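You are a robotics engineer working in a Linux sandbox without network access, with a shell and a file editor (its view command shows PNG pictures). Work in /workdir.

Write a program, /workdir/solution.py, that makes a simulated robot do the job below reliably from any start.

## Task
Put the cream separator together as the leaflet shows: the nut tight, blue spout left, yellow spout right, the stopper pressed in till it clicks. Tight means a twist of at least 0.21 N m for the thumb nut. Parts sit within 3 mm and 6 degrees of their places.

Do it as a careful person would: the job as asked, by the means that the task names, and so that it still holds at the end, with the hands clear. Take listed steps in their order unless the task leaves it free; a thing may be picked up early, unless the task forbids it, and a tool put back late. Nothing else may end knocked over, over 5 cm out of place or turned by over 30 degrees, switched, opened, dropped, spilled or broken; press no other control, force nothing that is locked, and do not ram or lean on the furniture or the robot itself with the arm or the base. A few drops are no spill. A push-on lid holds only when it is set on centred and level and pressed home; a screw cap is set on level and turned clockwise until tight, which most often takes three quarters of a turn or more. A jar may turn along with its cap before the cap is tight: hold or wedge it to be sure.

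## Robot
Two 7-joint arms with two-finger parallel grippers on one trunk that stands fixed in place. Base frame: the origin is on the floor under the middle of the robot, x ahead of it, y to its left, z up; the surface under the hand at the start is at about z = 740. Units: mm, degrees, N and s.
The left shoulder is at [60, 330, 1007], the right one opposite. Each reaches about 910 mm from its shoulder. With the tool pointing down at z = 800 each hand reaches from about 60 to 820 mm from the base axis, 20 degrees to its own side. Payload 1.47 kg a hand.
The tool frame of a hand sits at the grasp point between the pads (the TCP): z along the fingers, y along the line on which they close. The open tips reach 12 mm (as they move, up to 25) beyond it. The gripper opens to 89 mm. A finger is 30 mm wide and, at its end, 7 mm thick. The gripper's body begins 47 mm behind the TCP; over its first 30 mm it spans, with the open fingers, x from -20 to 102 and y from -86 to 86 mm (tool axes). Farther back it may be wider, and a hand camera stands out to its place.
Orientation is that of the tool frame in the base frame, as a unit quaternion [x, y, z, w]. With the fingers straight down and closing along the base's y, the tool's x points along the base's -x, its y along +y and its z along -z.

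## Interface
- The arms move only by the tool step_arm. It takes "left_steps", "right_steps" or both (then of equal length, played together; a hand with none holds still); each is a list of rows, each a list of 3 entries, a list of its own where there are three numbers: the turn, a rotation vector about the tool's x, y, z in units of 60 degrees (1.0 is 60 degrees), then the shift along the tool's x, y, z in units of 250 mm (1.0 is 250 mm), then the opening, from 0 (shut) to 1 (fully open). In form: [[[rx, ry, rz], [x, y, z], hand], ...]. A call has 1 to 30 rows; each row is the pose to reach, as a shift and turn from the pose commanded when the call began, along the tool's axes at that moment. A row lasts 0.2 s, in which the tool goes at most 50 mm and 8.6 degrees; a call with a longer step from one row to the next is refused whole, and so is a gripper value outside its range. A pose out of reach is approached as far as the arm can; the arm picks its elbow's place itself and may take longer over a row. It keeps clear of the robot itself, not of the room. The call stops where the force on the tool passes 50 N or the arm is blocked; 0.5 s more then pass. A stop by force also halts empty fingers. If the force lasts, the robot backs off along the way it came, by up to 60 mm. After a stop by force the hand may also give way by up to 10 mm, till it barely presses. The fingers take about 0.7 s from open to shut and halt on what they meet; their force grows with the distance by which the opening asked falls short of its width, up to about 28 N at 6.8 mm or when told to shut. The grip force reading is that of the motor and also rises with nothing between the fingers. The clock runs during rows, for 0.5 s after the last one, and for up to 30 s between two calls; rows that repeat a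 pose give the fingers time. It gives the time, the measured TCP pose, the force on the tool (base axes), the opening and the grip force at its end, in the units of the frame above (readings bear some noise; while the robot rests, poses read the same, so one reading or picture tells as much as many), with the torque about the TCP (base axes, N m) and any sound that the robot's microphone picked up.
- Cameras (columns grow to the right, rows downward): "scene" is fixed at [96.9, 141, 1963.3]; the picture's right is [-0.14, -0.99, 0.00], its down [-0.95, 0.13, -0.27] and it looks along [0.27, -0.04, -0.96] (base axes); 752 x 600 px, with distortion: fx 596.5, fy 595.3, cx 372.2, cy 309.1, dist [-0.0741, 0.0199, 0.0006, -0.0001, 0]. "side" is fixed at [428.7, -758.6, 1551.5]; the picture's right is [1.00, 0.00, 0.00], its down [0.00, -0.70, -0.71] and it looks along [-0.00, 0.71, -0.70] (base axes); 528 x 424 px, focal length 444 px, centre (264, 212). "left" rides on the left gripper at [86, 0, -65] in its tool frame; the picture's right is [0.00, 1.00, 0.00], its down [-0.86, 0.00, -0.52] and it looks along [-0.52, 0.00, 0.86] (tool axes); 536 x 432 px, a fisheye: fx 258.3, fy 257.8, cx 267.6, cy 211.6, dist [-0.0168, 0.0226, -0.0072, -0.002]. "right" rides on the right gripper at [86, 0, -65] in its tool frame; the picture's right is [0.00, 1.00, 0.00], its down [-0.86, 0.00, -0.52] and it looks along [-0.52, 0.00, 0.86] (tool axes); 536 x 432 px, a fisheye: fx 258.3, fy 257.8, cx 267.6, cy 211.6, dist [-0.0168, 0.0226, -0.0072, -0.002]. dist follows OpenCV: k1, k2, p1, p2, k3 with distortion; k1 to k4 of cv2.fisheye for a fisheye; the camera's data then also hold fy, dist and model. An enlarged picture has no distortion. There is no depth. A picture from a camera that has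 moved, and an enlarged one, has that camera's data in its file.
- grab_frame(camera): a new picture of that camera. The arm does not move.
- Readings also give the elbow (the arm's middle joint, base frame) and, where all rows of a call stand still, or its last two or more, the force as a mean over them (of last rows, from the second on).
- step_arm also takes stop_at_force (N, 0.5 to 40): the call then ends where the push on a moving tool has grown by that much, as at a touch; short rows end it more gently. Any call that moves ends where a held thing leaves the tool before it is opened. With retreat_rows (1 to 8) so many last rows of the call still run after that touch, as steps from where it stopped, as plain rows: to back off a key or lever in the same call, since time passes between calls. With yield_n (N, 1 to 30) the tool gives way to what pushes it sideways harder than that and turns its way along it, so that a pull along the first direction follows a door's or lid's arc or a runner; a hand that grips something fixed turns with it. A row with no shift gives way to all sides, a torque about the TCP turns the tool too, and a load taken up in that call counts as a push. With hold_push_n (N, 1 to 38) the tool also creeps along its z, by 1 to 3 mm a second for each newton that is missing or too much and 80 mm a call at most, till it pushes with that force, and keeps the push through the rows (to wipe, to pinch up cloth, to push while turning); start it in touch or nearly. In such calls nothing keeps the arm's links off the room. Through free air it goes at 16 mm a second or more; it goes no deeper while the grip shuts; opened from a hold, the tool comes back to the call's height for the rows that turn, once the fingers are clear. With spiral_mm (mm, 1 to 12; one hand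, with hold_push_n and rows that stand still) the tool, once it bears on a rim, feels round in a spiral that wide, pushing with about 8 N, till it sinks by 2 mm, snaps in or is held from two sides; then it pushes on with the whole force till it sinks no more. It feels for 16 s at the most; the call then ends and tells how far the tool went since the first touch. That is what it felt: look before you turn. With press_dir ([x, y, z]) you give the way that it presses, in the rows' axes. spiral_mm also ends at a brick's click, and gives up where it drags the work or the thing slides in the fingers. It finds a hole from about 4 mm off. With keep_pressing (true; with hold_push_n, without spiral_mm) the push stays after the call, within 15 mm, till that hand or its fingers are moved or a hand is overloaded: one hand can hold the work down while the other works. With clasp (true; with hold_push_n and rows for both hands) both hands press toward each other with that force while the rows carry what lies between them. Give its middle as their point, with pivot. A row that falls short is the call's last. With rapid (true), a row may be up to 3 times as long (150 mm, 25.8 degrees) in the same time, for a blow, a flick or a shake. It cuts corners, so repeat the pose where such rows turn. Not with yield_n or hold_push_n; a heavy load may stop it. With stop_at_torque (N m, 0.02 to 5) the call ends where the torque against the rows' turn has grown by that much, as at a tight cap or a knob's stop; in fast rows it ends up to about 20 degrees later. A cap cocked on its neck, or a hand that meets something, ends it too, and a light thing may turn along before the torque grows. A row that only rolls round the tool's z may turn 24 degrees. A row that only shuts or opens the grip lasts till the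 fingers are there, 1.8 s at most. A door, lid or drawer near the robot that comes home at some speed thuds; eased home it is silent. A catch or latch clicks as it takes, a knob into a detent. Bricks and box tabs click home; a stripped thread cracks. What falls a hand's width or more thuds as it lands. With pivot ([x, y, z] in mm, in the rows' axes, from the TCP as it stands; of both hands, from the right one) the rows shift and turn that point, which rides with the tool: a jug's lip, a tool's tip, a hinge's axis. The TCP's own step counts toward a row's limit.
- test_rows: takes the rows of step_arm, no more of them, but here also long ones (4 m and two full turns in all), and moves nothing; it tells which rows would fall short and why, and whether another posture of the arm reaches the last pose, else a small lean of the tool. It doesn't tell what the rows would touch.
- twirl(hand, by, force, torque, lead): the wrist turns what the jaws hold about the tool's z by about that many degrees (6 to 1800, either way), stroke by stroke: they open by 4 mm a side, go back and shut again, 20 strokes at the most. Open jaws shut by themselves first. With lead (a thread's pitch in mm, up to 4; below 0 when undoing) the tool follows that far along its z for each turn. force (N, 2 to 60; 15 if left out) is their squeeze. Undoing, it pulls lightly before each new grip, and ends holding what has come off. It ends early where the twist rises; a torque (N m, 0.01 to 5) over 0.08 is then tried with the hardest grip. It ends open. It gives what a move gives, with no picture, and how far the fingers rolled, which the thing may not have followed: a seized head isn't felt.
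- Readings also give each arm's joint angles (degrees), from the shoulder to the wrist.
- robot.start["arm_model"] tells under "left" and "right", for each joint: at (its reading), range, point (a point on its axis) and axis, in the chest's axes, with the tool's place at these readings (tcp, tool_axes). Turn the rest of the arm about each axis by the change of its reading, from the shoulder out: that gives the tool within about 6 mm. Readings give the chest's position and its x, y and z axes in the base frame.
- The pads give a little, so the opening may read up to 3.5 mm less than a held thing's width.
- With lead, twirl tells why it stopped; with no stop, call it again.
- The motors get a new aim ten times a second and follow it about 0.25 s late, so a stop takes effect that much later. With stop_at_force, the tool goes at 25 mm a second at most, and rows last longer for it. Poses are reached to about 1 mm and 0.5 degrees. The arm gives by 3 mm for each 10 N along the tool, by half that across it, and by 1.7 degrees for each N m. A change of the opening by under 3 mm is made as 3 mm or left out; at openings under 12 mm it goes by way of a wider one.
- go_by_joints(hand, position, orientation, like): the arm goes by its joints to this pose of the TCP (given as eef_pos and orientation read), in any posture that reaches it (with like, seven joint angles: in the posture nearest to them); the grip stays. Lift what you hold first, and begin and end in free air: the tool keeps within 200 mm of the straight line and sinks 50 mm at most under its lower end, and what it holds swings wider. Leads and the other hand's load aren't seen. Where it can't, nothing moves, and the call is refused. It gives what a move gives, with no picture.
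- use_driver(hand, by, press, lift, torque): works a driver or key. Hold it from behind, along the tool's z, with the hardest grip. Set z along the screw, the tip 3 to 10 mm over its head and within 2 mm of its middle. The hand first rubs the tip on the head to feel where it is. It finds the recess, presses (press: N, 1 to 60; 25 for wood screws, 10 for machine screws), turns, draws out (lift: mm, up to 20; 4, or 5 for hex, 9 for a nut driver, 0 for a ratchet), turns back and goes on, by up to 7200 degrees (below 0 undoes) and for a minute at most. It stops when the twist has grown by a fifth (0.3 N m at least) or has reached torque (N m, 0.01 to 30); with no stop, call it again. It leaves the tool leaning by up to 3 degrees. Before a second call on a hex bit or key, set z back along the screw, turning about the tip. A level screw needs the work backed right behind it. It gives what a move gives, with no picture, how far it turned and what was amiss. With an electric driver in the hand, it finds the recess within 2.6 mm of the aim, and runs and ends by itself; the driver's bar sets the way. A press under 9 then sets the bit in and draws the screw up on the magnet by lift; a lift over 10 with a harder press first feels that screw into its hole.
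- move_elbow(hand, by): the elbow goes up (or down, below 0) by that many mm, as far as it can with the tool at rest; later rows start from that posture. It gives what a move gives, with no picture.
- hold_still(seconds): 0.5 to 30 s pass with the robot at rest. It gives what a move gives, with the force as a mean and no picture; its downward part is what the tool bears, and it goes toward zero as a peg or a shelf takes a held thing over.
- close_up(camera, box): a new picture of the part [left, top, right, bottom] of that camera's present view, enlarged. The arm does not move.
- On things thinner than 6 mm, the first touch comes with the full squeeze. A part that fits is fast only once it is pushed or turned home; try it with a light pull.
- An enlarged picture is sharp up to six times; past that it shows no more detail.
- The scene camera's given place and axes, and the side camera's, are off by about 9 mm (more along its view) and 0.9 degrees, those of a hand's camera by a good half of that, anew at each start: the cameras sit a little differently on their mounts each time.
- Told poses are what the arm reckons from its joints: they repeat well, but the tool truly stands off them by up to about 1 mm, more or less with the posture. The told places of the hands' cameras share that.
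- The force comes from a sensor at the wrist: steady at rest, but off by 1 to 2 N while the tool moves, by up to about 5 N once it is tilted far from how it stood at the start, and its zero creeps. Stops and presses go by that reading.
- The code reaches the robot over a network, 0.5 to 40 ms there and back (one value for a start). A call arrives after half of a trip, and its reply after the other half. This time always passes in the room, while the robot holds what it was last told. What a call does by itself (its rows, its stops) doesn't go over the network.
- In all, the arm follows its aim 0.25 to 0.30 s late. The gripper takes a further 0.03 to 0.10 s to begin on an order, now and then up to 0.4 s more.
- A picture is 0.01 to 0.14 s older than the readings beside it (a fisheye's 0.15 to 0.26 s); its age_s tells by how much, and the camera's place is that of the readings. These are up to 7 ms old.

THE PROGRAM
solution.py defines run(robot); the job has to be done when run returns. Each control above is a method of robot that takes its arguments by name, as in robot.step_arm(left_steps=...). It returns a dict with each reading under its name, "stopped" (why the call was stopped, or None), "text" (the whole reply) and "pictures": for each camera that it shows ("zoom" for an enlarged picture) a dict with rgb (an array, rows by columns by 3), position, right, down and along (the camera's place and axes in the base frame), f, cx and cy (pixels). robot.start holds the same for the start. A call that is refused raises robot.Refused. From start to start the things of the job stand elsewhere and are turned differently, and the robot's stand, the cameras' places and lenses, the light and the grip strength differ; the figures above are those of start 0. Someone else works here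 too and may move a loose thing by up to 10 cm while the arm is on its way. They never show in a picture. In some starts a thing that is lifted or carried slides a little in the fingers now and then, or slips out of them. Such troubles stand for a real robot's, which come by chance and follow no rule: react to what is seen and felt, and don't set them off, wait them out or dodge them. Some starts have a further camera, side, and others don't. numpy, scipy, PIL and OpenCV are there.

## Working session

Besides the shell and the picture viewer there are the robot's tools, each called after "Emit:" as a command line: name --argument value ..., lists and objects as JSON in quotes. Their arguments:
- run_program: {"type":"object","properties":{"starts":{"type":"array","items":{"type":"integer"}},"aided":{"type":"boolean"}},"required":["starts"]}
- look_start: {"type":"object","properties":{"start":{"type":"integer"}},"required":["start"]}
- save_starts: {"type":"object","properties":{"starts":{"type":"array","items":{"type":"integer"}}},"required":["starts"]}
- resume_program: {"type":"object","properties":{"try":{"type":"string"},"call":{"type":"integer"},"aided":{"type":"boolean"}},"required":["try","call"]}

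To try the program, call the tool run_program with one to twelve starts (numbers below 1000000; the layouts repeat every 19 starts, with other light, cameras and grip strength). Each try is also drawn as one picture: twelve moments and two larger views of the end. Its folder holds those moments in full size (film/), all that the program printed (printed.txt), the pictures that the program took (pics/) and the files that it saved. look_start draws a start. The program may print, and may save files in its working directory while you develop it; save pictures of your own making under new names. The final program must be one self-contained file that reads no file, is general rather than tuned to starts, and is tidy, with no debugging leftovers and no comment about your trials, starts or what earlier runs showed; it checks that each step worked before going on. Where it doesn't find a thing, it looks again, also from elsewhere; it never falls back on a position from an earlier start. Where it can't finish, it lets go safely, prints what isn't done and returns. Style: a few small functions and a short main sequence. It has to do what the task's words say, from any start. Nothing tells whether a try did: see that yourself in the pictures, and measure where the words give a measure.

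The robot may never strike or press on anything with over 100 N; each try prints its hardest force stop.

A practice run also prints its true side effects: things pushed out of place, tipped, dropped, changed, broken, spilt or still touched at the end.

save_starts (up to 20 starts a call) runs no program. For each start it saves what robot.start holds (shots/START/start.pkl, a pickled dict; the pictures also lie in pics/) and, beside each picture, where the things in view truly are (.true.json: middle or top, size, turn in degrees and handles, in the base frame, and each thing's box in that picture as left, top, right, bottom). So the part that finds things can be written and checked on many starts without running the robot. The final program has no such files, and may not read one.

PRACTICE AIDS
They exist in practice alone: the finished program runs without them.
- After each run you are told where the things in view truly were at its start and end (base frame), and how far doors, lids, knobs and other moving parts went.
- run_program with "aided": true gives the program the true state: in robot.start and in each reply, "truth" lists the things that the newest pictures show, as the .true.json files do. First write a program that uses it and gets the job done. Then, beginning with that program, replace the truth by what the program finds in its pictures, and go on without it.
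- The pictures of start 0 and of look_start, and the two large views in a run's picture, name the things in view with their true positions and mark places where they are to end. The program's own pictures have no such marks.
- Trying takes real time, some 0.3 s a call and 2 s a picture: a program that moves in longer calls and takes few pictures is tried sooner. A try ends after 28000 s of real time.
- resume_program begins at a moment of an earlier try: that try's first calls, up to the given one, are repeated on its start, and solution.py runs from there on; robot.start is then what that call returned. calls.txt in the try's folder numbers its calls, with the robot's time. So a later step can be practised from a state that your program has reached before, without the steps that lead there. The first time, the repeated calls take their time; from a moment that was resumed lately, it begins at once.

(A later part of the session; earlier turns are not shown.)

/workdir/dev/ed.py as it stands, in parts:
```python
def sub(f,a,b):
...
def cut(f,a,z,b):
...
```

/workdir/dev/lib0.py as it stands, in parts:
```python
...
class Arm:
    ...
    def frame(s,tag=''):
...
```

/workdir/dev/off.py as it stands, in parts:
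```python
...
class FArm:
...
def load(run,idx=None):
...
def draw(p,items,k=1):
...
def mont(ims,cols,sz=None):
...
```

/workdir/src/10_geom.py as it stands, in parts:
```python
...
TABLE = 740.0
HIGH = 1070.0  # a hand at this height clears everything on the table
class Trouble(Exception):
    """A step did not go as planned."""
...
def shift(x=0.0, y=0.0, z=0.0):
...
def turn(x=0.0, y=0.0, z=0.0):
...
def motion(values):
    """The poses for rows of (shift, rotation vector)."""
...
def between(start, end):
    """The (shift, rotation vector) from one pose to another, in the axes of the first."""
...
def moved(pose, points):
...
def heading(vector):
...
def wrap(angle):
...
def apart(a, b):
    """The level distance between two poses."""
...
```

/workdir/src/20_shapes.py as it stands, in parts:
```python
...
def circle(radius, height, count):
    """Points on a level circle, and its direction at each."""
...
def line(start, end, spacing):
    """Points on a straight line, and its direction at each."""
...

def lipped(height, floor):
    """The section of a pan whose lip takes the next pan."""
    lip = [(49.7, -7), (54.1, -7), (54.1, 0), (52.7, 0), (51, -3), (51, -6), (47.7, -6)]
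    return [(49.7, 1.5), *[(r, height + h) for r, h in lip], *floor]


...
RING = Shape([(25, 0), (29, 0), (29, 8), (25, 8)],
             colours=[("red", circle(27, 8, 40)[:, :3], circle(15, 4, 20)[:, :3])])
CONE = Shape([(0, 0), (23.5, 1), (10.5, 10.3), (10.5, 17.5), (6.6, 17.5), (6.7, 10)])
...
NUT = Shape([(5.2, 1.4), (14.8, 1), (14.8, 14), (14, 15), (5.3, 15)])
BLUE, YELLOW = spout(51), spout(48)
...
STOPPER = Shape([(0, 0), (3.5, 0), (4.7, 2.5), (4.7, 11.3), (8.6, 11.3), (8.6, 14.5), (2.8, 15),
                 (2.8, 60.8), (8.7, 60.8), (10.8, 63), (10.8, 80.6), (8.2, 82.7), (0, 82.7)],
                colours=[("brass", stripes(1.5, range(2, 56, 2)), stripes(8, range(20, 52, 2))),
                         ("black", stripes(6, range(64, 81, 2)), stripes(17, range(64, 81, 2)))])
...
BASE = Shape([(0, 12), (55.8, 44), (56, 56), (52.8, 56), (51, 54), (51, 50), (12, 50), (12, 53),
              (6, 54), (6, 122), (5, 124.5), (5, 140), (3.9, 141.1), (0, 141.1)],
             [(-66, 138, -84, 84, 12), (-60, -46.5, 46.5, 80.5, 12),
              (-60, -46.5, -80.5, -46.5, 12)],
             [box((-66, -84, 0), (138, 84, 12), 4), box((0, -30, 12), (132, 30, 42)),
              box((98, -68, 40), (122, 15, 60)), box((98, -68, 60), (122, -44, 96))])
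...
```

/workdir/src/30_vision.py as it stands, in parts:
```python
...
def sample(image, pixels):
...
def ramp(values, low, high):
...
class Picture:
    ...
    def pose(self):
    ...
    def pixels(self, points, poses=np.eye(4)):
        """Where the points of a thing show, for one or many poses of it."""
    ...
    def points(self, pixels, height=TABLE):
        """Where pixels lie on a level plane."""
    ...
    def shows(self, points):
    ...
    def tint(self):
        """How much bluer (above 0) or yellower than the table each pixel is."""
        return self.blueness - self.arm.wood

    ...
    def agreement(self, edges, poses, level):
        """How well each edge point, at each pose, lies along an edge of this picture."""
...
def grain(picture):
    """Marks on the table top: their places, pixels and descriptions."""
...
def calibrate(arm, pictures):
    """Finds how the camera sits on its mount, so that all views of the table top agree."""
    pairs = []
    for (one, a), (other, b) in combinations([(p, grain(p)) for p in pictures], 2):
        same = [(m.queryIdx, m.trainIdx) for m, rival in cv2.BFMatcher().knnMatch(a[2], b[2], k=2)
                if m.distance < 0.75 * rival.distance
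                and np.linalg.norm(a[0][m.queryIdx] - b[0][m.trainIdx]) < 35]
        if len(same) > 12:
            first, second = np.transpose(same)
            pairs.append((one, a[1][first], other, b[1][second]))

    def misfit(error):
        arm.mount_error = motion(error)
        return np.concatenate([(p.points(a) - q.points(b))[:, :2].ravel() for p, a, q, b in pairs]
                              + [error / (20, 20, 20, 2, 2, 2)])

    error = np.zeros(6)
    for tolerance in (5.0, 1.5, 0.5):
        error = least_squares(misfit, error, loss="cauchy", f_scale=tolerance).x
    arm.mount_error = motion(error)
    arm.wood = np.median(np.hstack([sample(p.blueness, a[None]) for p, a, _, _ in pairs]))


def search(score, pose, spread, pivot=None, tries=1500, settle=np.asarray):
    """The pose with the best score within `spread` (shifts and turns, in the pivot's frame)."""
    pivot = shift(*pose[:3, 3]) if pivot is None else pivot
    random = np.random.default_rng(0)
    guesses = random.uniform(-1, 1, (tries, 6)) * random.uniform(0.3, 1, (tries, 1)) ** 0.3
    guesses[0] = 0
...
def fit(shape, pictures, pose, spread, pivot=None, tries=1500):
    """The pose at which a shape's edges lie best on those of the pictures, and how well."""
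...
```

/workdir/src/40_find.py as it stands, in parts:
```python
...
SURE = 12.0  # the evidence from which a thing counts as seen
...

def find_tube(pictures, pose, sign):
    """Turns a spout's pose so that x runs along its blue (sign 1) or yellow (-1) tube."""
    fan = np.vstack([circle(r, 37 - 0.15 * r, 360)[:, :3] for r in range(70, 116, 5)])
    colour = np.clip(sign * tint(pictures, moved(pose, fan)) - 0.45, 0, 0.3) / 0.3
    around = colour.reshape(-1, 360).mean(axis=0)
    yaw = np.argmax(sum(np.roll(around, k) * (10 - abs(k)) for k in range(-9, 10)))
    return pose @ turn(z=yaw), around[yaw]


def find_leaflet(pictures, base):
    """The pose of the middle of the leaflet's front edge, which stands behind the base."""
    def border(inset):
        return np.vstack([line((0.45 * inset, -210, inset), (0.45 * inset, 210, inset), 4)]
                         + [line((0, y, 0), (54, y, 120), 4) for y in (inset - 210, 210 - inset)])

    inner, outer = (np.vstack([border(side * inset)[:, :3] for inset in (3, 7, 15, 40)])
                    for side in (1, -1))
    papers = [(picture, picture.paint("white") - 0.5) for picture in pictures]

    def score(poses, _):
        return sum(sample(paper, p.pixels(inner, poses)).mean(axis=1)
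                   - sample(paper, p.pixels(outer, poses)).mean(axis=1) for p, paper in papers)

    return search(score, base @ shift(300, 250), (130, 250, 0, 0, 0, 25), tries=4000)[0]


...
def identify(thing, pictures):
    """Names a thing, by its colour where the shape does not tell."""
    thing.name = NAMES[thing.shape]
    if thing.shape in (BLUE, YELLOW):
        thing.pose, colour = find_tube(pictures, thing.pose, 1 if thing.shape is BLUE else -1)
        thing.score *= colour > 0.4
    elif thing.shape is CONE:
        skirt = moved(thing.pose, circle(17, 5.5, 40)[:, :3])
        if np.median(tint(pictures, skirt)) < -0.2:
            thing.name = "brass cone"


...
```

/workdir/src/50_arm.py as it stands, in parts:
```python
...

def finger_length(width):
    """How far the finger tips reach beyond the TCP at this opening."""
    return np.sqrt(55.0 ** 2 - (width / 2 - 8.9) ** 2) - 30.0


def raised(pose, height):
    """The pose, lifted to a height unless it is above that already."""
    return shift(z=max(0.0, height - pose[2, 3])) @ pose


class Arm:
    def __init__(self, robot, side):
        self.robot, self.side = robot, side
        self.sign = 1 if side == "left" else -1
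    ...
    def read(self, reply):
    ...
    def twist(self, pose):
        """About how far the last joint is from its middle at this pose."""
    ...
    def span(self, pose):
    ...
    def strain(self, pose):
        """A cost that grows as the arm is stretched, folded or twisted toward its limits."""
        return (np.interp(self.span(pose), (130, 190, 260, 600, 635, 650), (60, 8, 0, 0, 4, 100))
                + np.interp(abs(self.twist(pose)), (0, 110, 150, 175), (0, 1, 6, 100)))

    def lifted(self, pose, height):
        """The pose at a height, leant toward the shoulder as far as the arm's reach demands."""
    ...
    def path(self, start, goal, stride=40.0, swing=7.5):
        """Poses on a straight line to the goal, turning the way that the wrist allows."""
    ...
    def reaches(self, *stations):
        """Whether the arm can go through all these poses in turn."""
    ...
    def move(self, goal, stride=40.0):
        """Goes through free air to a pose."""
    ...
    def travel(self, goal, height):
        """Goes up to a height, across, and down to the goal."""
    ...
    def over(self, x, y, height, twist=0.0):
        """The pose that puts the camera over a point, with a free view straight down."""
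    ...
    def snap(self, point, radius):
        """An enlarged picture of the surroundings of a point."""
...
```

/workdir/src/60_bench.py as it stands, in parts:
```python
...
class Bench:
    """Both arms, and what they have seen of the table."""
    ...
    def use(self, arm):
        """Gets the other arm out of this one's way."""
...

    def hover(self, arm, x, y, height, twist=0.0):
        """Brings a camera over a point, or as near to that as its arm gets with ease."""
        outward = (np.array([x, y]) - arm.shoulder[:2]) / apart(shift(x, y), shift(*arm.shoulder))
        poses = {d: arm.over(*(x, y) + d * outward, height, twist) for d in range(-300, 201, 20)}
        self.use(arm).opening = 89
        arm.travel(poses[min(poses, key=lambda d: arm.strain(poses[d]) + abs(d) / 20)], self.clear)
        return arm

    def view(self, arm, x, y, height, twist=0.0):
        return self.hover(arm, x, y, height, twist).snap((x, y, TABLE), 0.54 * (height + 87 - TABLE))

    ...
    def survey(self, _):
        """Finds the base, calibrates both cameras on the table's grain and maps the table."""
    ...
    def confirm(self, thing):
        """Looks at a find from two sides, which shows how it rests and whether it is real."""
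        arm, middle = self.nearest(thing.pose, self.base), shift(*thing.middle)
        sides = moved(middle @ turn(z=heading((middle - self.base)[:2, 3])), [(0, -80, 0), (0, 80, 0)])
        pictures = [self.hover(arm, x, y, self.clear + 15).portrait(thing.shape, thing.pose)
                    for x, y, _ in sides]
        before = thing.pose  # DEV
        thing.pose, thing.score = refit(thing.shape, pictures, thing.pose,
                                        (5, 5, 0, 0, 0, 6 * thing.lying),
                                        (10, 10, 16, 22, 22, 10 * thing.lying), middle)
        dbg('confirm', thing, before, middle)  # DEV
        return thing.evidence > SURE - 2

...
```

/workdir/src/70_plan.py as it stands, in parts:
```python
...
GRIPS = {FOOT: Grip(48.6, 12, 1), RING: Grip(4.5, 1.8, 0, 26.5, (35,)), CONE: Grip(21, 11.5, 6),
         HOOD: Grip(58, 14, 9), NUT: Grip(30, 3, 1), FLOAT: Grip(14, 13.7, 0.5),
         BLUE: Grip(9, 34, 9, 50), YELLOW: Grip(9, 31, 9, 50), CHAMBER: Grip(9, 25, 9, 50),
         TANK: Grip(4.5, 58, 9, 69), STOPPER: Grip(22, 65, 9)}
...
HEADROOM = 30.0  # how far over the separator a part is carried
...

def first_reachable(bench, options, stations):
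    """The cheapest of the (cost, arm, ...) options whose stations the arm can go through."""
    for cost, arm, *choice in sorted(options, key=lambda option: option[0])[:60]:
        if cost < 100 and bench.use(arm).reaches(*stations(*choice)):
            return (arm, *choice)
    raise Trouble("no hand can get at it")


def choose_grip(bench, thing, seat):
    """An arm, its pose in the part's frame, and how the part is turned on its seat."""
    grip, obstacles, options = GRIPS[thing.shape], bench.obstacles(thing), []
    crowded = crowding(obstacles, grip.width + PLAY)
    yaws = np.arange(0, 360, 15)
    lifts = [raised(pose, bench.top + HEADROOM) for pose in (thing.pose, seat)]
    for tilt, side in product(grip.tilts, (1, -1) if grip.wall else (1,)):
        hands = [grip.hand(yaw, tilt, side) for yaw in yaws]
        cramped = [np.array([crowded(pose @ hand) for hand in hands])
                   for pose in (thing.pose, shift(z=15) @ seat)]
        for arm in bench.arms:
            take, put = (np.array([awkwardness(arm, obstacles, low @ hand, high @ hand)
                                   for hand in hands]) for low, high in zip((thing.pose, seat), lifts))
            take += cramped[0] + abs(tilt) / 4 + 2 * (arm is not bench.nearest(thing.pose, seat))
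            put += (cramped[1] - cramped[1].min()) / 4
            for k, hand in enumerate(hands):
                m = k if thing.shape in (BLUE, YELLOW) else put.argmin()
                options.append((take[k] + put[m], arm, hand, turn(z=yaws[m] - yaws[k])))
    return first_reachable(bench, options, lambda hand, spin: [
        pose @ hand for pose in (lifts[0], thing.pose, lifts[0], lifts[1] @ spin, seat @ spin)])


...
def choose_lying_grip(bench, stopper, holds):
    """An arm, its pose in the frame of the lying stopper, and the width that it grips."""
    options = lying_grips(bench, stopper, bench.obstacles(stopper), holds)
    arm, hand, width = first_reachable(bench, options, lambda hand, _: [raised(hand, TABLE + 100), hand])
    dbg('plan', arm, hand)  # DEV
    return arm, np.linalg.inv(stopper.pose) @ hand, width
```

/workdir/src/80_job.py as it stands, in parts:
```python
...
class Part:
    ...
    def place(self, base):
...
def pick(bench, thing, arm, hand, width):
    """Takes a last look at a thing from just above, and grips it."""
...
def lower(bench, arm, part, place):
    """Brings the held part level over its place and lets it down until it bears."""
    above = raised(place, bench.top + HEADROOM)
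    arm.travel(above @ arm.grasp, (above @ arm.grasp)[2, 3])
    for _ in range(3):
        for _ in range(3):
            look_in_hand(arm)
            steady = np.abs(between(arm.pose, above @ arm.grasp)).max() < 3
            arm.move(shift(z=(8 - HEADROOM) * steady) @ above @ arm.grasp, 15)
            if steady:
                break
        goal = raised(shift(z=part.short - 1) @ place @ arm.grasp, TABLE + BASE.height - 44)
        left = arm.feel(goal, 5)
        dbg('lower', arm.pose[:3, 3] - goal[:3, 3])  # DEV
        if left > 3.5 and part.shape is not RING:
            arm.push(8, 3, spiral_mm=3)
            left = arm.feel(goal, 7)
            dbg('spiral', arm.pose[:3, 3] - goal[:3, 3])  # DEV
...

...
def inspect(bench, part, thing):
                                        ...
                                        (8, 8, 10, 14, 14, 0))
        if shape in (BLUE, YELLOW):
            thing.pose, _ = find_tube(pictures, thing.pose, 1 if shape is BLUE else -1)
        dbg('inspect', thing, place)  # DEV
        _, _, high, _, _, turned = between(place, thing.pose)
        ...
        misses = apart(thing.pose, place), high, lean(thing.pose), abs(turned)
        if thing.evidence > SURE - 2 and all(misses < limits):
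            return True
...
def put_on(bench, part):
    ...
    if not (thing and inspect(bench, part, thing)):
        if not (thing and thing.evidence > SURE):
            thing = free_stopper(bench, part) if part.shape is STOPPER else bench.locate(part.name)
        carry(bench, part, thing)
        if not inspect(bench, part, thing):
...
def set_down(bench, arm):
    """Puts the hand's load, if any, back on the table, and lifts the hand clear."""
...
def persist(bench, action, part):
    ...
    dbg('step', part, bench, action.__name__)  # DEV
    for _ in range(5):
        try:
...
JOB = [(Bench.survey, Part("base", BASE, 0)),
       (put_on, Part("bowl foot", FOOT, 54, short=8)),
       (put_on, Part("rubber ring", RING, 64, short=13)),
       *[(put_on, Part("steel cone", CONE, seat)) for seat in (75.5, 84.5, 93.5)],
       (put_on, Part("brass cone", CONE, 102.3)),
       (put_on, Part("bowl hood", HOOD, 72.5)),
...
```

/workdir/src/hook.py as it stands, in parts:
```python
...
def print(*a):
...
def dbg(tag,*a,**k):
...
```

```bash
cd /workdir/dev; cat > t6.py <<'E'
from off import *
a=Arm.__new__(Arm); a.side='left'; a.sign=1; a.shoulder=np.array([60,330,1007.]); a.mount=FArm('left').mount
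middle=shift(269,428,768); base=shift(430,-50,740)
sides = moved(middle @ turn(z=heading((middle - base)[:2, 3])), [(0, -80, 0), (0, 80, 0)])
for x,y,_ in sides:
    outward = (np.array([x, y]) - a.shoulder[:2]) / apart(shift(x, y), shift(*a.shoulder))
    print(x,y)
    for d in range(-300,201,40):
        p=a.over(*(x,y)+d*outward,961,0); print('  ',d,p[:3,3],round(a.span(p)),round(a.strain(p)+abs(d)/20,1))
E
python t6.py; grep -n 'call 343' ../runs/017_start31/dbg.txt | cut -c1-400
python - <<'E'
import pickle,glob,numpy as np
s=pickle.load(open(sorted(glob.glob('/workdir/shots/*/start.pkl'))[0],'rb'))
for j in s['arm_model']['left']['joints'] if 'joints' in s['arm_model']['left'] else [s['arm_model']['left']]: print(j)
L=pickle.load(open('/workdir/runs/017_start31/log.pkl','rb'))
for i in (72,73,74,75): print(L[i]['rd']['left_eef_pos'] if 'left_eef_pos' in L[i]['rd'] else None,L[i]['rd'].get('left_joint angles'))
E
```

```text
344.8149865611046 453.53601011786157
   -300 [ 10.18 308.39 961.  ] 218 119.8
   -260 [ 46.88 324.31 961.  ] 213 118.4
   -220 [ 83.58 340.23 961.  ] 206 117.2
   -180 [120.27 356.14 961.  ] 186 120.1
   -140 [156.97 372.06 961.  ] 174 28.8
   -100 [193.67 387.98 961.  ] 171 29.9
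   -60 [230.37 403.89 961.  ] 176 23.0
   -20 [267.06 419.81 961.  ] 190 9.0
   20 [303.76 435.73 961.  ] 211 6.6
   60 [340.46 451.65 961.  ] 237 5.6
   100 [377.15 467.56 961.  ] 266 5.0
   140 [413.85 483.48 961.  ] 298 7.0
   180 [450.55 499.4  961.  ] 332 9.0
193.1850134388954 402.46398988213843
   -300 [-13.46 290.03 961.  ] 180 31.7
   -260 [ 21.68 309.15 961.  ] 196 120.3
   -220 [ 56.82 328.27 961.  ] 213 116.4
   -180 [ 91.95 347.38 961.  ] 215 114.2
   -140 [ 13.33 304.61 961.  ] 218 111.8
   -100 [ 48.47 323.72 961.  ] 213 110.4
   -60 [ 83.6  342.84 961.  ] 205 109.3
   -20 [118.74 361.96 961.  ] 186 112.5
   20 [153.87 381.08 961.  ] 174 23.0
   60 [189.01 400.19 961.  ] 171 27.8
   100 [224.15 419.31 961.  ] 177 24.7
   140 [259.28 438.43 961.  ] 191 14.9
   180 [294.42 457.54 961.  ] 212 14.5
77:  call 343 short: time_s: 519.3 left_eef_pos: [193.6, 392.6, 960.9] left_orientation: [0.962, 0.234, 0.137, -0.035] left_ft_force: [0.6, -0.1, 0.4] left_wrist_torque: [-0.02, 0.1, 0.03] left_width: 88.8 left_grip_force
{'at': [49.12, -35.01, -25.7, 116.37, -14.53, 95.67, -153.91], 'range': [[-175.0, 175.0], [-116.0, 118.0], [-175.0, 175.0], [-3.0, 181.0], [-175.0, 175.0], [-95.0, 178.0], [-175.0, 175.0]], 'point': [[60.0, 330.0, 0.0], [60.0, 330.0, 0.0], [-50.0, 457.1, 240.0], [-7.4, 442.7, 267.1], [300.4, 313.2, 375.8], [300.4, 313.2, 375.8], [368.7, 279.8, 278.8]], 'axis': [[0.0, 0.0, -1.0], [0.7561, 0.6544, 0.0], [0.3754, -0.4338, -0.8191], [0.4489, 0.8583, -0.2488], [-0.8933, 0.4384, -0.0993], [0.4405, 0.8978, 0.0009], [-0.0008, -0.0006, 1.0]], 'slides': [False, False, False, False, False, False, False], 'tcp': [368.8, 279.9, 129.0], 'tool_axes': [[-1.0, 0.0007, -0.0008], [0.0007, 1.0, 0.0006], [0.0008, 0.0006, -1.0]]}
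[358.3, 469.7, 961.6] [-22.2, -41.1, -2.6, 157.7, -2.9, 47.3, 2.4]
[359.7, 459.8, 960.7] [-20.9, -41.7, -2.6, 158.3, -2.1, 47.4, 1.7]
[355.6, 469.2, 961.6] [-21.6, -41.6, -3.6, 158.0, -3.3, 47.8, 2.6]
[359.9, 461.0, 960.5] [-20.5, -41.4, -3.0, 158.0, -2.9, 47.5, 2.4]
```

```bash
cd /workdir/dev; cat > t6.py <<'E'
from off import *
import sys
def pairs_of(pictures):
    pairs = []
    for (one, a), (other, b) in combinations([(p, grain(p)) for p in pictures], 2):
        same = [(m.queryIdx, m.trainIdx) for m, rival in cv2.BFMatcher().knnMatch(a[2], b[2], k=2)
                if m.distance < 0.75 * rival.distance
                and np.linalg.norm(a[0][m.queryIdx] - b[0][m.trainIdx]) < 35]
        if len(same) > 12:
            first, second = np.transpose(same)
            pairs.append((one, a[1][first], other, b[1][second]))
    return pairs
for s in sys.argv[1:]:
    A,P=load('017_start'+s,range(16))
    for side in A:
        arm=A[side]; ps=[p for p in P[1:15] if p and p.arm is arm]; e0=between(np.eye(4),arm.mount_error); arm.mount_error=np.eye(4)
        pairs=pairs_of(ps); K=[p.lens.copy() for p in ps]
        def misfit(e):
            arm.mount_error=motion(e[:6])
            for p,k in zip(ps,K): p.lens=k.copy(); p.lens[0,0]*=1+e[6]/100; p.lens[1,1]*=1+e[6]/100
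            return np.concatenate([(p.points(a)-q.points(b))[:,:2].ravel() for p,a,q,b in pairs]+[e/(20,20,20,2,2,2,5)])
        e=np.r_[e0,0]; r0=misfit(e)
        e=least_squares(misfit,e,loss='cauchy',f_scale=.5).x; r=misfit(e)
        print(s,side,len(ps),'n',[(ps.index(p),ps.index(q),len(a)) for p,a,q,b in pairs] if s=='33' else sum(len(a) for _,a,_,_ in pairs),'\n   ',e0,np.median(abs(r0)).round(2),'->',e,np.median(abs(r)).round(2))
E
python t6.py 33 22 26 28 34 35
```

```text
33 left 7 n [(0, 1, 184), (0, 2, 200), (0, 3, 219), (0, 4, 334), (0, 5, 121), (0, 6, 69), (1, 2, 197), (1, 3, 136), (1, 4, 138), (1, 5, 77), (1, 6, 47), (2, 3, 274), (2, 4, 132), (2, 5, 42), (2, 6, 14), (3, 4, 52), (3, 5, 20), (4, 5, 195), (4, 6, 127), (5, 6, 265)] 
    [-2.26 -1.75  2.34 -0.12  0.63  0.02] 0.68 -> [-2.06 -2.46 -0.11 -0.23  0.57 -0.02  0.88] 0.62
33 right 7 n [(0, 1, 109), (0, 2, 63), (0, 3, 97), (0, 4, 115), (0, 5, 73), (0, 6, 64), (1, 2, 205), (1, 3, 95), (1, 4, 65), (1, 5, 57), (1, 6, 59), (2, 3, 142), (2, 4, 22), (2, 6, 21), (3, 4, 34), (3, 6, 19), (4, 5, 154), (4, 6, 123), (5, 6, 270)] 
    [-1.89  7.45 -8.31 -0.27 -0.27  0.13] 0.51 -> [-2.05  7.42 -6.37 -0.26 -0.24  0.13 -0.59] 0.49
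22 left 7 n 2232 
    [-5.   -1.59 -1.63 -0.27 -0.19 -0.33] 0.27 -> [-4.99 -1.59 -1.51 -0.27 -0.19 -0.33 -0.04] 0.27
22 right 7 n 2004 
    [ 1.7   3.4   7.65  0.28  0.26 -0.24] 0.31 -> [ 1.68  3.37  8.2   0.28  0.26 -0.24 -0.17] 0.31
26 left 7 n 4059 
    [-0.55  1.14 -0.97  0.03 -0.25 -0.29] 0.39 -> [-0.55  1.16 -1.23  0.04 -0.25 -0.29  0.08] 0.38
26 right 7 n 3401 
    [-6.68  1.85  3.79  0.01  0.11  0.08] 0.31 -> [-6.67  1.86  3.55  0.01  0.11  0.08  0.07] 0.31
28 left 7 n 2978 
    [ 1.42 -7.73  4.59  0.15  0.06 -0.05] 0.31 -> [ 1.39 -7.72  4.09  0.15  0.07 -0.05  0.16] 0.31
28 right 7 n 2665 
    [-0.22  0.96  5.42  0.52  0.35  0.48] 0.35 -> [-0.21  0.98  5.17  0.52  0.34  0.48  0.07] 0.35
34 left 7 n 2557 
    [-1.05 -2.68  6.72 -0.1  -0.41 -0.  ] 0.33 -> [-1.   -2.69  7.45 -0.1  -0.42 -0.   -0.22] 0.33
34 right 7 n 3846 
    [ 0.07  0.46  4.81  0.19  0.88 -0.14] 0.3 -> [ 0.09  0.49  3.69  0.18  0.88 -0.14  0.35] 0.3
35 left 7 n 2973 
    [-2.57  3.86 -2.08 -0.24  0.23 -0.14] 0.28 -> [-2.57  3.86 -2.12 -0.24  0.23 -0.14  0.01] 0.28
35 right 7 n 1759 
    [ 3.44 -0.25  9.95  0.14  0.77  0.04] 0.34 -> [ 3.34 -0.33 11.11  0.14  0.78  0.04 -0.37] 0.33
```

```bash
cd /workdir/dev; cat > t7.py <<'E'
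from off import *
import sys,re
for s in sys.argv[1:]:
    A,P=load('017_start'+s,range(16))
    txt=open(f'/workdir/runs/017_start{s}/dbg.txt').read().splitlines()
    H={'left':[],'right':[]}; side=None
    for l in txt:
        if l.startswith('=='): part=l
        if l.startswith(' plan'): side=l.split()[1]
        m=re.match(r' held.*d\[(.*?)\] err\[(.*?)\]',l)
        if m and not re.search('ring|stopper',part): H[side].append([*map(float,m[1].split()[:3]),*map(float,m[2].split())])
    for side in A:
        arm=A[side]; ps=[p for p in P[1:15] if p and p.arm is arm]
        dz=[]
        for p in ps[-3:]:
            w=(p.pose[:3,3]-arm.base[:3,3]); 
            T,sc=fit(BASE,[p],arm.base,(3,3,7,0,0,1),tries=3000); dz.append(T[2,3]-TABLE)
        print(s,side,'base',arm.base[:2,3],'dz',np.array(dz),'held d,err',np.median(H[side],axis=0) if H[side] else None,len(H[side]))
E
python t7.py 33 22 26 28 34 35 21 24 29
```

```text
33 left base [430.84  50.78] dz [-1.16 -0.91 -2.41] held d,err [-0.7 -0.6  0.7 -0.2  2.3 -1.9] 11
33 right base [430.03  50.12] dz [0.56 0.53 0.81] held d,err [ 0.1   0.8   0.3  -0.15 -0.05  0.85] 6
22 left base [479.97 -49.97] dz [-0.88 -0.89 -0.74] held d,err [-0.3  -0.4   0.55  0.3   0.35 -0.65] 6
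22 right base [480.61 -50.59] dz [-0.64 -0.75 -0.56] held d,err [ 0.3  -0.1   0.15  0.15 -0.5   0.1 ] 10
26 left base [479.71 -48.73] dz [-1.22 -1.36 -0.84] held d,err [ 0.   -0.1   0.2   0.1   1.5  -0.45] 6
26 right base [479.08 -50.36] dz [-0.46 -1.63 -0.71] held d,err [ 0.05  0.1  -0.1  -0.75 -0.25 -0.05] 10
28 left base [529.64  50.26] dz [-0.78 -0.88 -0.46] held d,err [ 0.2   0.05  0.   -0.15  0.   -0.25] 10
28 right base [529.01  50.7 ] dz [-0.94 -1.66 -1.63] held d,err [ 0.05  0.1   0.25 -1.    0.35 -0.85] 4
34 left base [430.06 -99.29] dz [-1.14  0.28 -0.95] held d,err [ 0.1  -0.5   0.3   0.35  1.05 -0.25] 6
34 right base [428.85 -99.87] dz [-1.26 -1.55 -1.07] held d,err [ 0.  -0.4  0.3 -0.7  0.3 -0.6] 11
35 left base [430.14  49.65] dz [-0.88 -0.6  -0.63] held d,err [-0.1  0.1 -0.2  0.   0.1 -0.1] 9
35 right base [429.61  49.6 ] dz [-0.36 -0.51 -0.45] held d,err [-0.1 -0.1  0.  -0.3 -0.3  0.3] 7
21 left base [ 479.95 -100.49] dz [-0.72 -0.97 -0.66] held d,err [-0.45  0.2   0.15 -0.25  0.15 -0.2 ] 6
21 right base [ 480.1  -100.82] dz [ 0.18 -1.05 -0.44] held d,err [ 0.    0.05 -0.15  0.45 -0.4   0.  ] 10
24 left base [480.34 -49.28] dz [-0.3  -0.43 -0.35] held d,err [-0.1 -0.1  0.3  0.3  0.3  0.1] 7
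24 right base [480.03 -49.86] dz [-0.88 -0.77 -0.97] held d,err [-0.1  0.3  0.3 -0.1  0.2  0. ] 9
29 left base [479.96  -0.34] dz [-1.15 -0.77 -0.93] held d,err [ 0.1   0.4   0.5  -0.15 -0.35 -0.85] 8
29 right base [479.85  -0.4 ] dz [-0.63 -1.16 -0.88] held d,err [-0.1   0.05  0.    0.1   0.    0.  ] 6
```

```bash
cd /workdir/dev; python - <<'E'
from off import *
ims=[]
for s in ('33','22','28'):
    L=pickle.load(open(f'/workdir/runs/017_start{s}/log.pkl','rb'))
    idx=[[i for i,l in enumerate(L) if l['tag']==t][0] for t in('held bowl hood','held thumb nut','inspect milk tank')]
    A,P=load('017_start'+s,idx); ims+=[P[i].rgb for i in idx]; print([(P[i].rgb.shape,P[i].lens[0,0],P[i].w) for i in idx])
mont(ims,3,400)
E
```

```text
[((536, 536, 3), np.float64(337.1), 58.0), ((536, 536, 3), np.float64(539.6), 30.1), ((536, 536, 3), np.float64(424.4), 88.7)]
[((536, 536, 3), np.float64(342.5), 57.5), ((536, 536, 3), np.float64(555.4), 29.7), ((536, 536, 3), np.float64(386.3), 88.8)]
[((536, 536, 3), np.float64(323.9), 58.0), ((536, 536, 3), np.float64(518.5), 29.7), ((536, 536, 3), np.float64(395.4), 88.8)]
```

View /workdir/dev/a.png

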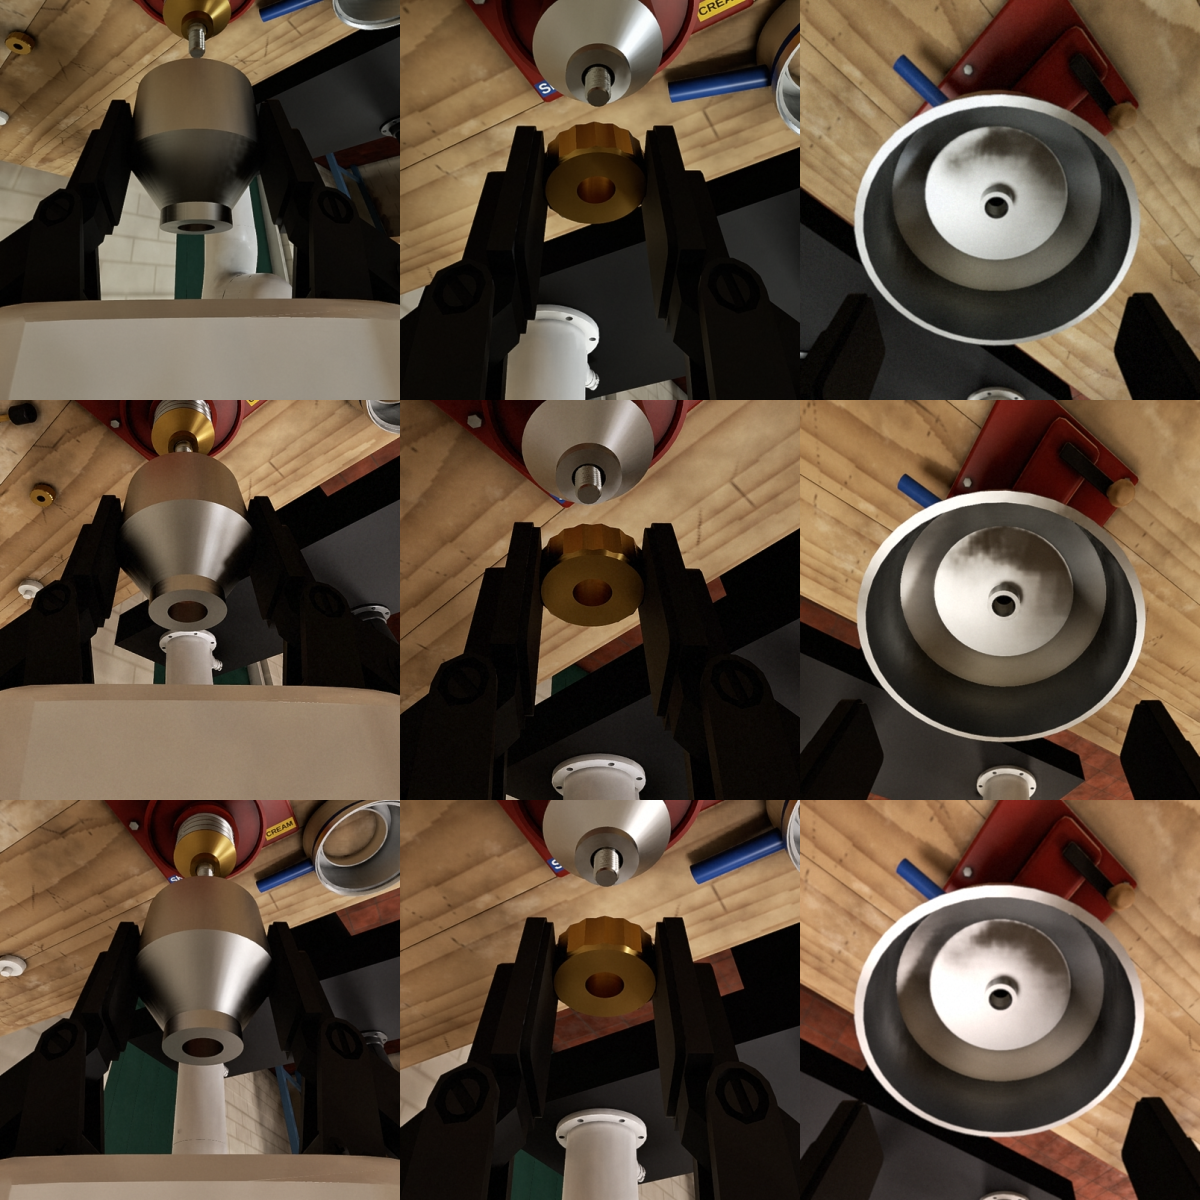

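View /workdir/start0/pics/000_right.png

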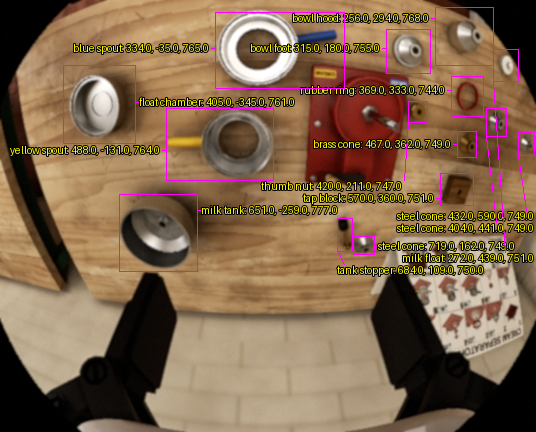

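```bash
cd /workdir/dev; cat > t8.py <<'E'
from off import *
import sys,re
def fedges(w,X=15,T=7):
    y,z=w/2,finger_length(w)
    c=np.array([(X,y+T,z-14),(X,y+T,z),(X,y,z),(-X,y,z),(-X,y,z-25)])
    return [line(a*m,b*m,.7) for a,b in zip(c,c[1:]) for m in((1,1,1),(1,-1,1))]
if __name__=='__main__':
  ims=[]
  for s in sys.argv[1:]:
    L=pickle.load(open(f'/workdir/runs/017_start{s}/log.pkl','rb'))
    idx=[i for i,l in enumerate(L) if re.match('hover (bowl|steel|thumb)',l['tag'])]
    A,P=load('017_start'+s,idx)
    for i in idx:
        p=P[i]; e=np.vstack(fedges(p.w)); ok=p.shows(moved(p.hand,e[:,:3]))
        if ok.mean()<.5: continue
        T,sc=search(lambda poses,l:p.agreement(e[ok],poses,l).mean(1),p.hand,(7,7,7,0,0,0),p.hand,3000)
        print(s,p.arm.side,p.tag,p.w,round(ok.mean(),2),between(p.hand,T)[:3],round(sc,2))
        if len(ims)<4: ims.append(draw(p,[(e,T)]))
  mont(ims,2)
E
python t8.py 33 22 26 28 35
```

```text
33 right hover bowl foot 62.9 0.72 [ 0.77  0.25 -2.38] 1.27
33 left hover steel cone 34.7 0.58 [-0.03 -0.91 -0.46] 1.74
33 left hover steel cone 34.4 0.59 [-0.05 -0.99 -0.71] 1.72
33 right hover steel cone 34.7 0.64 [ 0.8   0.38 -2.47] 1.6
33 left hover steel cone 35.6 0.58 [-0.39 -0.87 -0.27] 1.64
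33 left hover steel cone 34.7 0.58 [ 0.38 -0.85 -1.1 ] 1.33
33 left hover bowl hood 71.6 0.68 [ 0.21 -0.79 -0.05] 1.34
33 right hover thumb nut 43.7 0.5 [ 0.51  0.27 -2.34] 1.26
33 right hover thumb nut 43.7 0.66 [ 0.6   0.19 -1.85] 1.36
22 right hover bowl foot 62.9 0.62 [ 0.33 -0.17 -1.02] 1.32
22 right hover steel cone 35.1 0.63 [ 0.28  0.11 -1.25] 1.49
22 left hover steel cone 35.1 0.6 [ 1.51 -0.3  -1.91] 1.81
22 left hover steel cone 34.3 0.61 [ 1.62 -0.26 -2.13] 1.77
22 right hover steel cone 34.8 0.89 [ 0.69 -0.33 -1.12] 1.71
22 left hover bowl hood 72.1 0.71 [ 0.18 -0.21 -0.79] 1.75
26 left hover bowl foot 62.7 0.69 [ 0.86 -0.04 -1.75] 1.55
26 left hover steel cone 35.0 0.54 [ 0.02 -0.28 -1.87] 1.48
26 right hover steel cone 35.0 0.61 [-0.33 -0.01 -1.36] 1.47
26 right hover steel cone 34.6 0.86 [ 0.16 -0.09 -2.11] 1.56
26 right hover steel cone 35.0 0.61 [ 0.21 -0.08 -1.55] 1.48
26 left hover bowl hood 71.8 0.69 [ 0.11  0.03 -1.73] 1.14
28 left hover bowl foot 62.8 0.62 [ 1.05 -0.16 -1.62] 1.17
28 left hover steel cone 34.7 0.59 [ 1.15 -0.29 -2.36] 1.79
28 left hover steel cone 34.7 0.57 [ 1.1  -0.19 -2.19] 1.7
28 left hover steel cone 34.7 0.57 [ 1.25  0.09 -2.26] 1.73
28 left hover steel cone 34.7 0.84 [ 1.33 -0.21 -2.21] 1.8
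28 left hover steel cone 34.7 0.58 [ 1.69  0.03 -2.72] 1.53
28 left hover bowl hood 72.0 0.68 [ 0.13 -0.23 -1.29] 1.75
35 left hover steel cone 35.2 0.61 [ 0.93  0.19 -1.83] 1.71
35 left hover steel cone 34.4 0.63 [ 1.03  0.29 -1.86] 1.74
35 left hover steel cone 34.4 0.64 [ 0.86  0.2  -2.2 ] 1.75
35 left hover steel cone 34.8 0.61 [ 0.94  0.63 -2.02] 1.73
35 left hover bowl hood 72.0 0.72 [ 0.28  0.14 -0.91] 1.4
```

```bash
cd /workdir/dev; cat > t9.py <<'E'
from off import *
import sys,re
obs={'blue':[],'yellow':[]}
for s in '21 22 24 26 28 29 33 34 35'.split():
    L=pickle.load(open(f'/workdir/runs/017_start{s}/log.pkl','rb'))
    idx=[i for i,l in enumerate(L) if re.match('(hover|held|inspect|confirm) .* spout',l['tag'])]
    A,P=load('017_start'+s,idx)
    for i in idx:
        p=P[i]; name,T,_=p.fits[-1]; t=[t for t in p.truth if t['name']==name]
        if t: p.fields=None; p.tn=p.tint(); obs[name.split()[0]].append((s,p,T,t[0]['yaw']))
pickle.dump(obs,open('/tmp/sp.pkl','wb'))
E
python t9.py; cat > t10.py <<'E'
from off import *
obs=pickle.load(open('/tmp/sp.pkl','rb'))
def ft(p,pose,sign,h,k):
    fan = np.vstack([circle(r, h - k * (r-90), 360)[:, :3] for r in range(70, 116, 5)]); pts=moved(pose,fan)
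    v=np.where(p.shows(pts),sample(p.tn,p.pixels(pts))[0],0)
    around=(np.clip(sign*v-.45,0,.3)/.3).reshape(-1,360).mean(0)
    yaw = np.argmax(sum(np.roll(around, k) * (10 - abs(k)) for k in range(-9, 10)))
    return heading((pose@turn(z=yaw))[:3,0]),around[yaw]
for c,sign in(('blue',1),('yellow',-1)):
    for h in (8,12,16,20,23.5,27):
        R={}
        for s,p,T,y in obs[c]:
            yy,q=ft(p,T,sign,h,.15); R.setdefault(p.tag.split()[0],[]).append((wrap(yy-y),q))
        print(c,h,' | '.join(f"{k} n{(np.array(v)[:,1]>.3).sum()}/{len(v)} m{np.mean([e for e,q in v if q>.3] or [0]):.1f} s{np.std([e for e,q in v if q>.3] or [0]):.1f}" for k,v in R.items()))
E
python t10.py
```

```text
blue 8 confirm n9/9 m-1.6 s2.3 | hover n6/9 m-0.3 s4.0 | held n12/18 m-0.3 s6.1 | inspect n9/9 m2.5 s0.5
blue 12 confirm n9/9 m-1.3 s1.6 | hover n7/9 m-0.2 s2.7 | held n12/18 m-0.1 s4.4 | inspect n9/9 m1.6 s0.5
blue 16 confirm n9/9 m-0.8 s0.6 | hover n8/9 m0.0 s1.5 | held n12/18 m0.1 s2.4 | inspect n9/9 m0.9 s0.4
blue 20 confirm n9/9 m-0.1 s0.3 | hover n9/9 m-0.0 s0.0 | held n12/18 m0.3 s0.7 | inspect n9/9 m-0.2 s0.5
blue 23.5 confirm n9/9 m0.2 s0.9 | hover n9/9 m-0.1 s0.9 | held n12/18 m0.5 s1.9 | inspect n9/9 m-1.0 s0.4
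blue 27 confirm n9/9 m0.7 s1.4 | hover n9/9 m-0.2 s1.9 | held n12/18 m0.6 s3.9 | inspect n9/9 m-1.9 s0.5
yellow 8 confirm n9/9 m-0.4 s0.8 | hover n8/10 m-1.6 s1.7 | held n9/19 m-1.8 s2.5 | inspect n16/16 m-0.8 s1.9
yellow 12 confirm n9/9 m-0.4 s0.8 | hover n9/10 m-0.7 s1.5 | held n9/19 m-0.9 s1.5 | inspect n16/16 m0.1 s1.5
yellow 16 confirm n9/9 m-0.3 s0.7 | hover n9/10 m0.3 s1.0 | held n8/19 m-0.7 s0.4 | inspect n16/16 m0.8 s1.0
yellow 20 confirm n9/9 m-0.2 s1.0 | hover n10/10 m1.0 s1.2 | held n8/19 m-0.2 s0.8 | inspect n16/16 m1.6 s0.7
yellow 23.5 confirm n9/9 m-0.1 s1.4 | hover n10/10 m1.2 s2.3 | held n10/19 m1.0 s1.9 | inspect n16/16 m2.4 s0.8
yellow 27 confirm n9/9 m-0.1 s1.7 | hover n10/10 m1.7 s3.0 | held n10/19 m1.7 s2.8 | inspect n16/16 m3.0 s1.2
```

```bash
cd /workdir/dev; cat > e2.py <<'E'
from ed import *
# hover
sub('50_arm.py','''                + np.interp(abs(self.twist(pose))''','''                + np.interp(apart(pose, shift(*self.shoulder)), (150, 170, 200), (100, 10, 0))
                + np.interp(abs(self.twist(pose))''')
cut('60_bench.py','        poses = {d: arm.over','    def view','''        poses = {d: arm.over(*(x, y) + d * outward, height, twist) for d in range(-300, 261, 20)}
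        options = [(arm.strain(pose) + abs(d) / 20, arm, pose) for d, pose in poses.items()]
        _, pose = self.first_reachable(options, lambda pose: [pose])
        arm.opening = 89
        arm.travel(pose, self.clear)
        return arm

''')
cut('70_plan.py','def first_reachable','def choose_grip','')
sub('60_bench.py','''    def hover(''','''    def first_reachable(self, options, stations):
        """The cheapest of the (cost, arm, ...) options whose stations the arm can go through."""
        for cost, arm, *choice in sorted(options, key=lambda option: option[0])[:60]:
            if cost < 100 and self.use(arm).reaches(*stations(*choice)):
                return (arm, *choice)
        raise Trouble("no hand can get there")

    def hover(''')
sub('70_plan.py','first_reachable(bench, options, lambda hand, spin','bench.first_reachable(options, lambda hand, spin')
sub('70_plan.py','first_reachable(bench, options, lambda hand, _','bench.first_reachable(options, lambda hand, _')
# fingers
cut('50_arm.py','def finger_length','def raised','')
sub('20_shapes.py','''def lipped(''','''def finger_length(width):
    """How far the finger tips reach beyond the TCP at this opening."""
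    return np.sqrt(55.0 ** 2 - (width / 2 - 8.9) ** 2) - 30.0


def finger_outline(width):
    """The edges of both finger tips that the hand's camera sees, in the tool's frame."""
    y, z = width / 2, finger_length(width) - 1
    corners = np.array([(15, y + 7, z - 14), (15, y + 7, z), (15, y, z), (-15, y, z), (-15, y, z - 25)])
    return np.vstack([line(*corners[k:k + 2] * (1, side, 1), 0.7) for k in range(4) for side in (1, -1)])


def lipped(''')
sub('30_vision.py','''    """Finds how the camera sits on its mount, so that all views of the table top agree."""
    pairs = []
''','''    """Finds how the camera sits on its mount, from its own fingers and these views of the table."""
    fingers, outline, pairs = arm.snap(arm.pose[:3, 3], 75), finger_outline(arm.width), []
''')
cut('30_vision.py','    error = np.zeros(6)','    arm.wood','''    error = np.zeros(6)
    for tolerance in (5.0, 1.5, 0.5):
        error = least_squares(misfit, error, loss="cauchy", f_scale=tolerance).x
    for within in (5, 2):
        seen, _ = search(lambda poses, level: fingers.agreement(outline, poses, level).mean(axis=1),
                         arm.pose, (within, within, within, 0, 0, 0))
        dbg('fingers', between(arm.pose, seen)[:3], round(_, 2), arm.width)  # DEV
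        error[:3] += (arm.pose - seen)[:3, 3] @ fingers.camera[:3, :3]
        error[3:] = least_squares(lambda angles: misfit(np.r_[error[:3], angles]), error[3:],
                                  loss="cauchy").x
    arm.mount_error = motion(error)
''')
# tube
cut('40_find.py','def find_tube','def find_leaflet','''def find_tube(thing, pictures):
    """Turns a spout's pose so that x runs along its tube; tells whether that has its colour."""
    if thing.shape not in (BLUE, YELLOW):
        return True
    fan = np.vstack([circle(r, thing.shape.height - 18 - 0.15 * r, 360) for r in range(70, 116, 5)])
    colour = tint(pictures, moved(thing.pose, fan[:, :3])) * (1 if thing.shape is BLUE else -1)
    around = ramp(colour, 0.45, 0.75).reshape(-1, 360).mean(axis=0)
    yaw = np.argmax(sum(np.roll(around, k) * (10 - abs(k)) for k in range(-9, 10)))
    thing.pose = thing.pose @ turn(z=yaw * (around[yaw] > 0.25))
    return around[yaw] > 0.4


''')
cut('40_find.py','''    if thing.shape in (BLUE, YELLOW):
        thing.pose, colour''','        skirt =','''    thing.score *= find_tube(thing, pictures)
    if thing.shape is CONE:
''')
sub('60_bench.py','''        dbg('confirm',''','''        find_tube(thing, pictures)
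        dbg('confirm',''')
cut('80_job.py','''        if shape in (BLUE, YELLOW):
            thing.pose, _ = find_tube''',"        dbg('inspect'",'''        tube_seen = find_tube(thing, pictures)
''')
sub('80_job.py','if thing.evidence > SURE - 2 and all(misses','if thing.evidence > SURE - 2 and tube_seen and all(misses')
# nut, ghosts, attempts
sub('80_job.py','if left > 3.5 and part.shape is not RING:','if part.shape is NUT or (left > 3.5 and part.shape is not RING):')
sub('80_job.py','''        if not (thing and thing.evidence > SURE):
''','''        if not (thing and thing.evidence > SURE):
            bench.loose = [other for other in bench.loose if other is not thing]
''')
sub('80_job.py','for _ in range(5):','for _ in range(8):')
E
python e2.py; cat > drop.py <<'E'

# ---- dev harness: lets parts fall to see how they come to rest
def run(robot):
    bench = Bench(robot); bench.survey(0); rnd=np.random.default_rng(int(abs(bench.arms[0].lens['f'])*1000))
    for action, part in JOB:
        if action is not put_on or part.shape in (STOPPER, RING): continue
        dbg('step', part, bench, 'drop')
        try:
            thing = next(t for t in bench.loose if t.name==part.name)
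            arm, hand, spin = choose_grip(bench, thing, part.place(bench.base))
            pick(bench, thing, arm, hand, GRIPS[part.shape].width)
            T0=[t for t in robot.truth if t['name']==part.name]; p0=thing.middle
            goal=raised(part.place(arm.base) @ spin, bench.top + HEADROOM) @ arm.grasp; up=arm.lifted(arm.pose,goal[2,3])
            k=int(rnd.integers(4,12)); poses=arm.path(arm.pose,up,20)
            if k>=len(poses): arm.move(up,20); k-=len(poses)-1; poses=arm.path(arm.pose,goal)
            rows=arm.rows((poses+[poses[-1]]*9)[:k+2]); R=rows[arm.side+'_steps']
            for r in R[max(0,k-2):]: r[2]=(max(13,arm.width+5))/89
            at=(poses+[poses[-1]]*9)[k]@np.linalg.inv(arm.grasp); arm.load=None; arm.read(robot.step_arm(**rows)); robot.hold_still(seconds=2); bench.loose.remove(thing)
            arm.opening=89; bench.view(arm,*at[:2,3],HIGH)
            T=[t for t in robot.truth if t['name']==part.name]
            t=min(T,key=lambda t:np.hypot(*(t['centre'][:2]-at[:2,3]))) if T else None
            dbg('DROP',part.name,'from',p0.round(),'at',at[:3,3].round()-(0,0,740),'to',t and t['centre'],'tilt',t and t['tilt'])
        except Trouble as e:
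            print('       '+str(e)); arm=bench.active
            with suppress(Trouble): set_down(bench,arm)
E
cd ..; src/mk.sh dev/drop.py
```

```text
1303 solution.py
```

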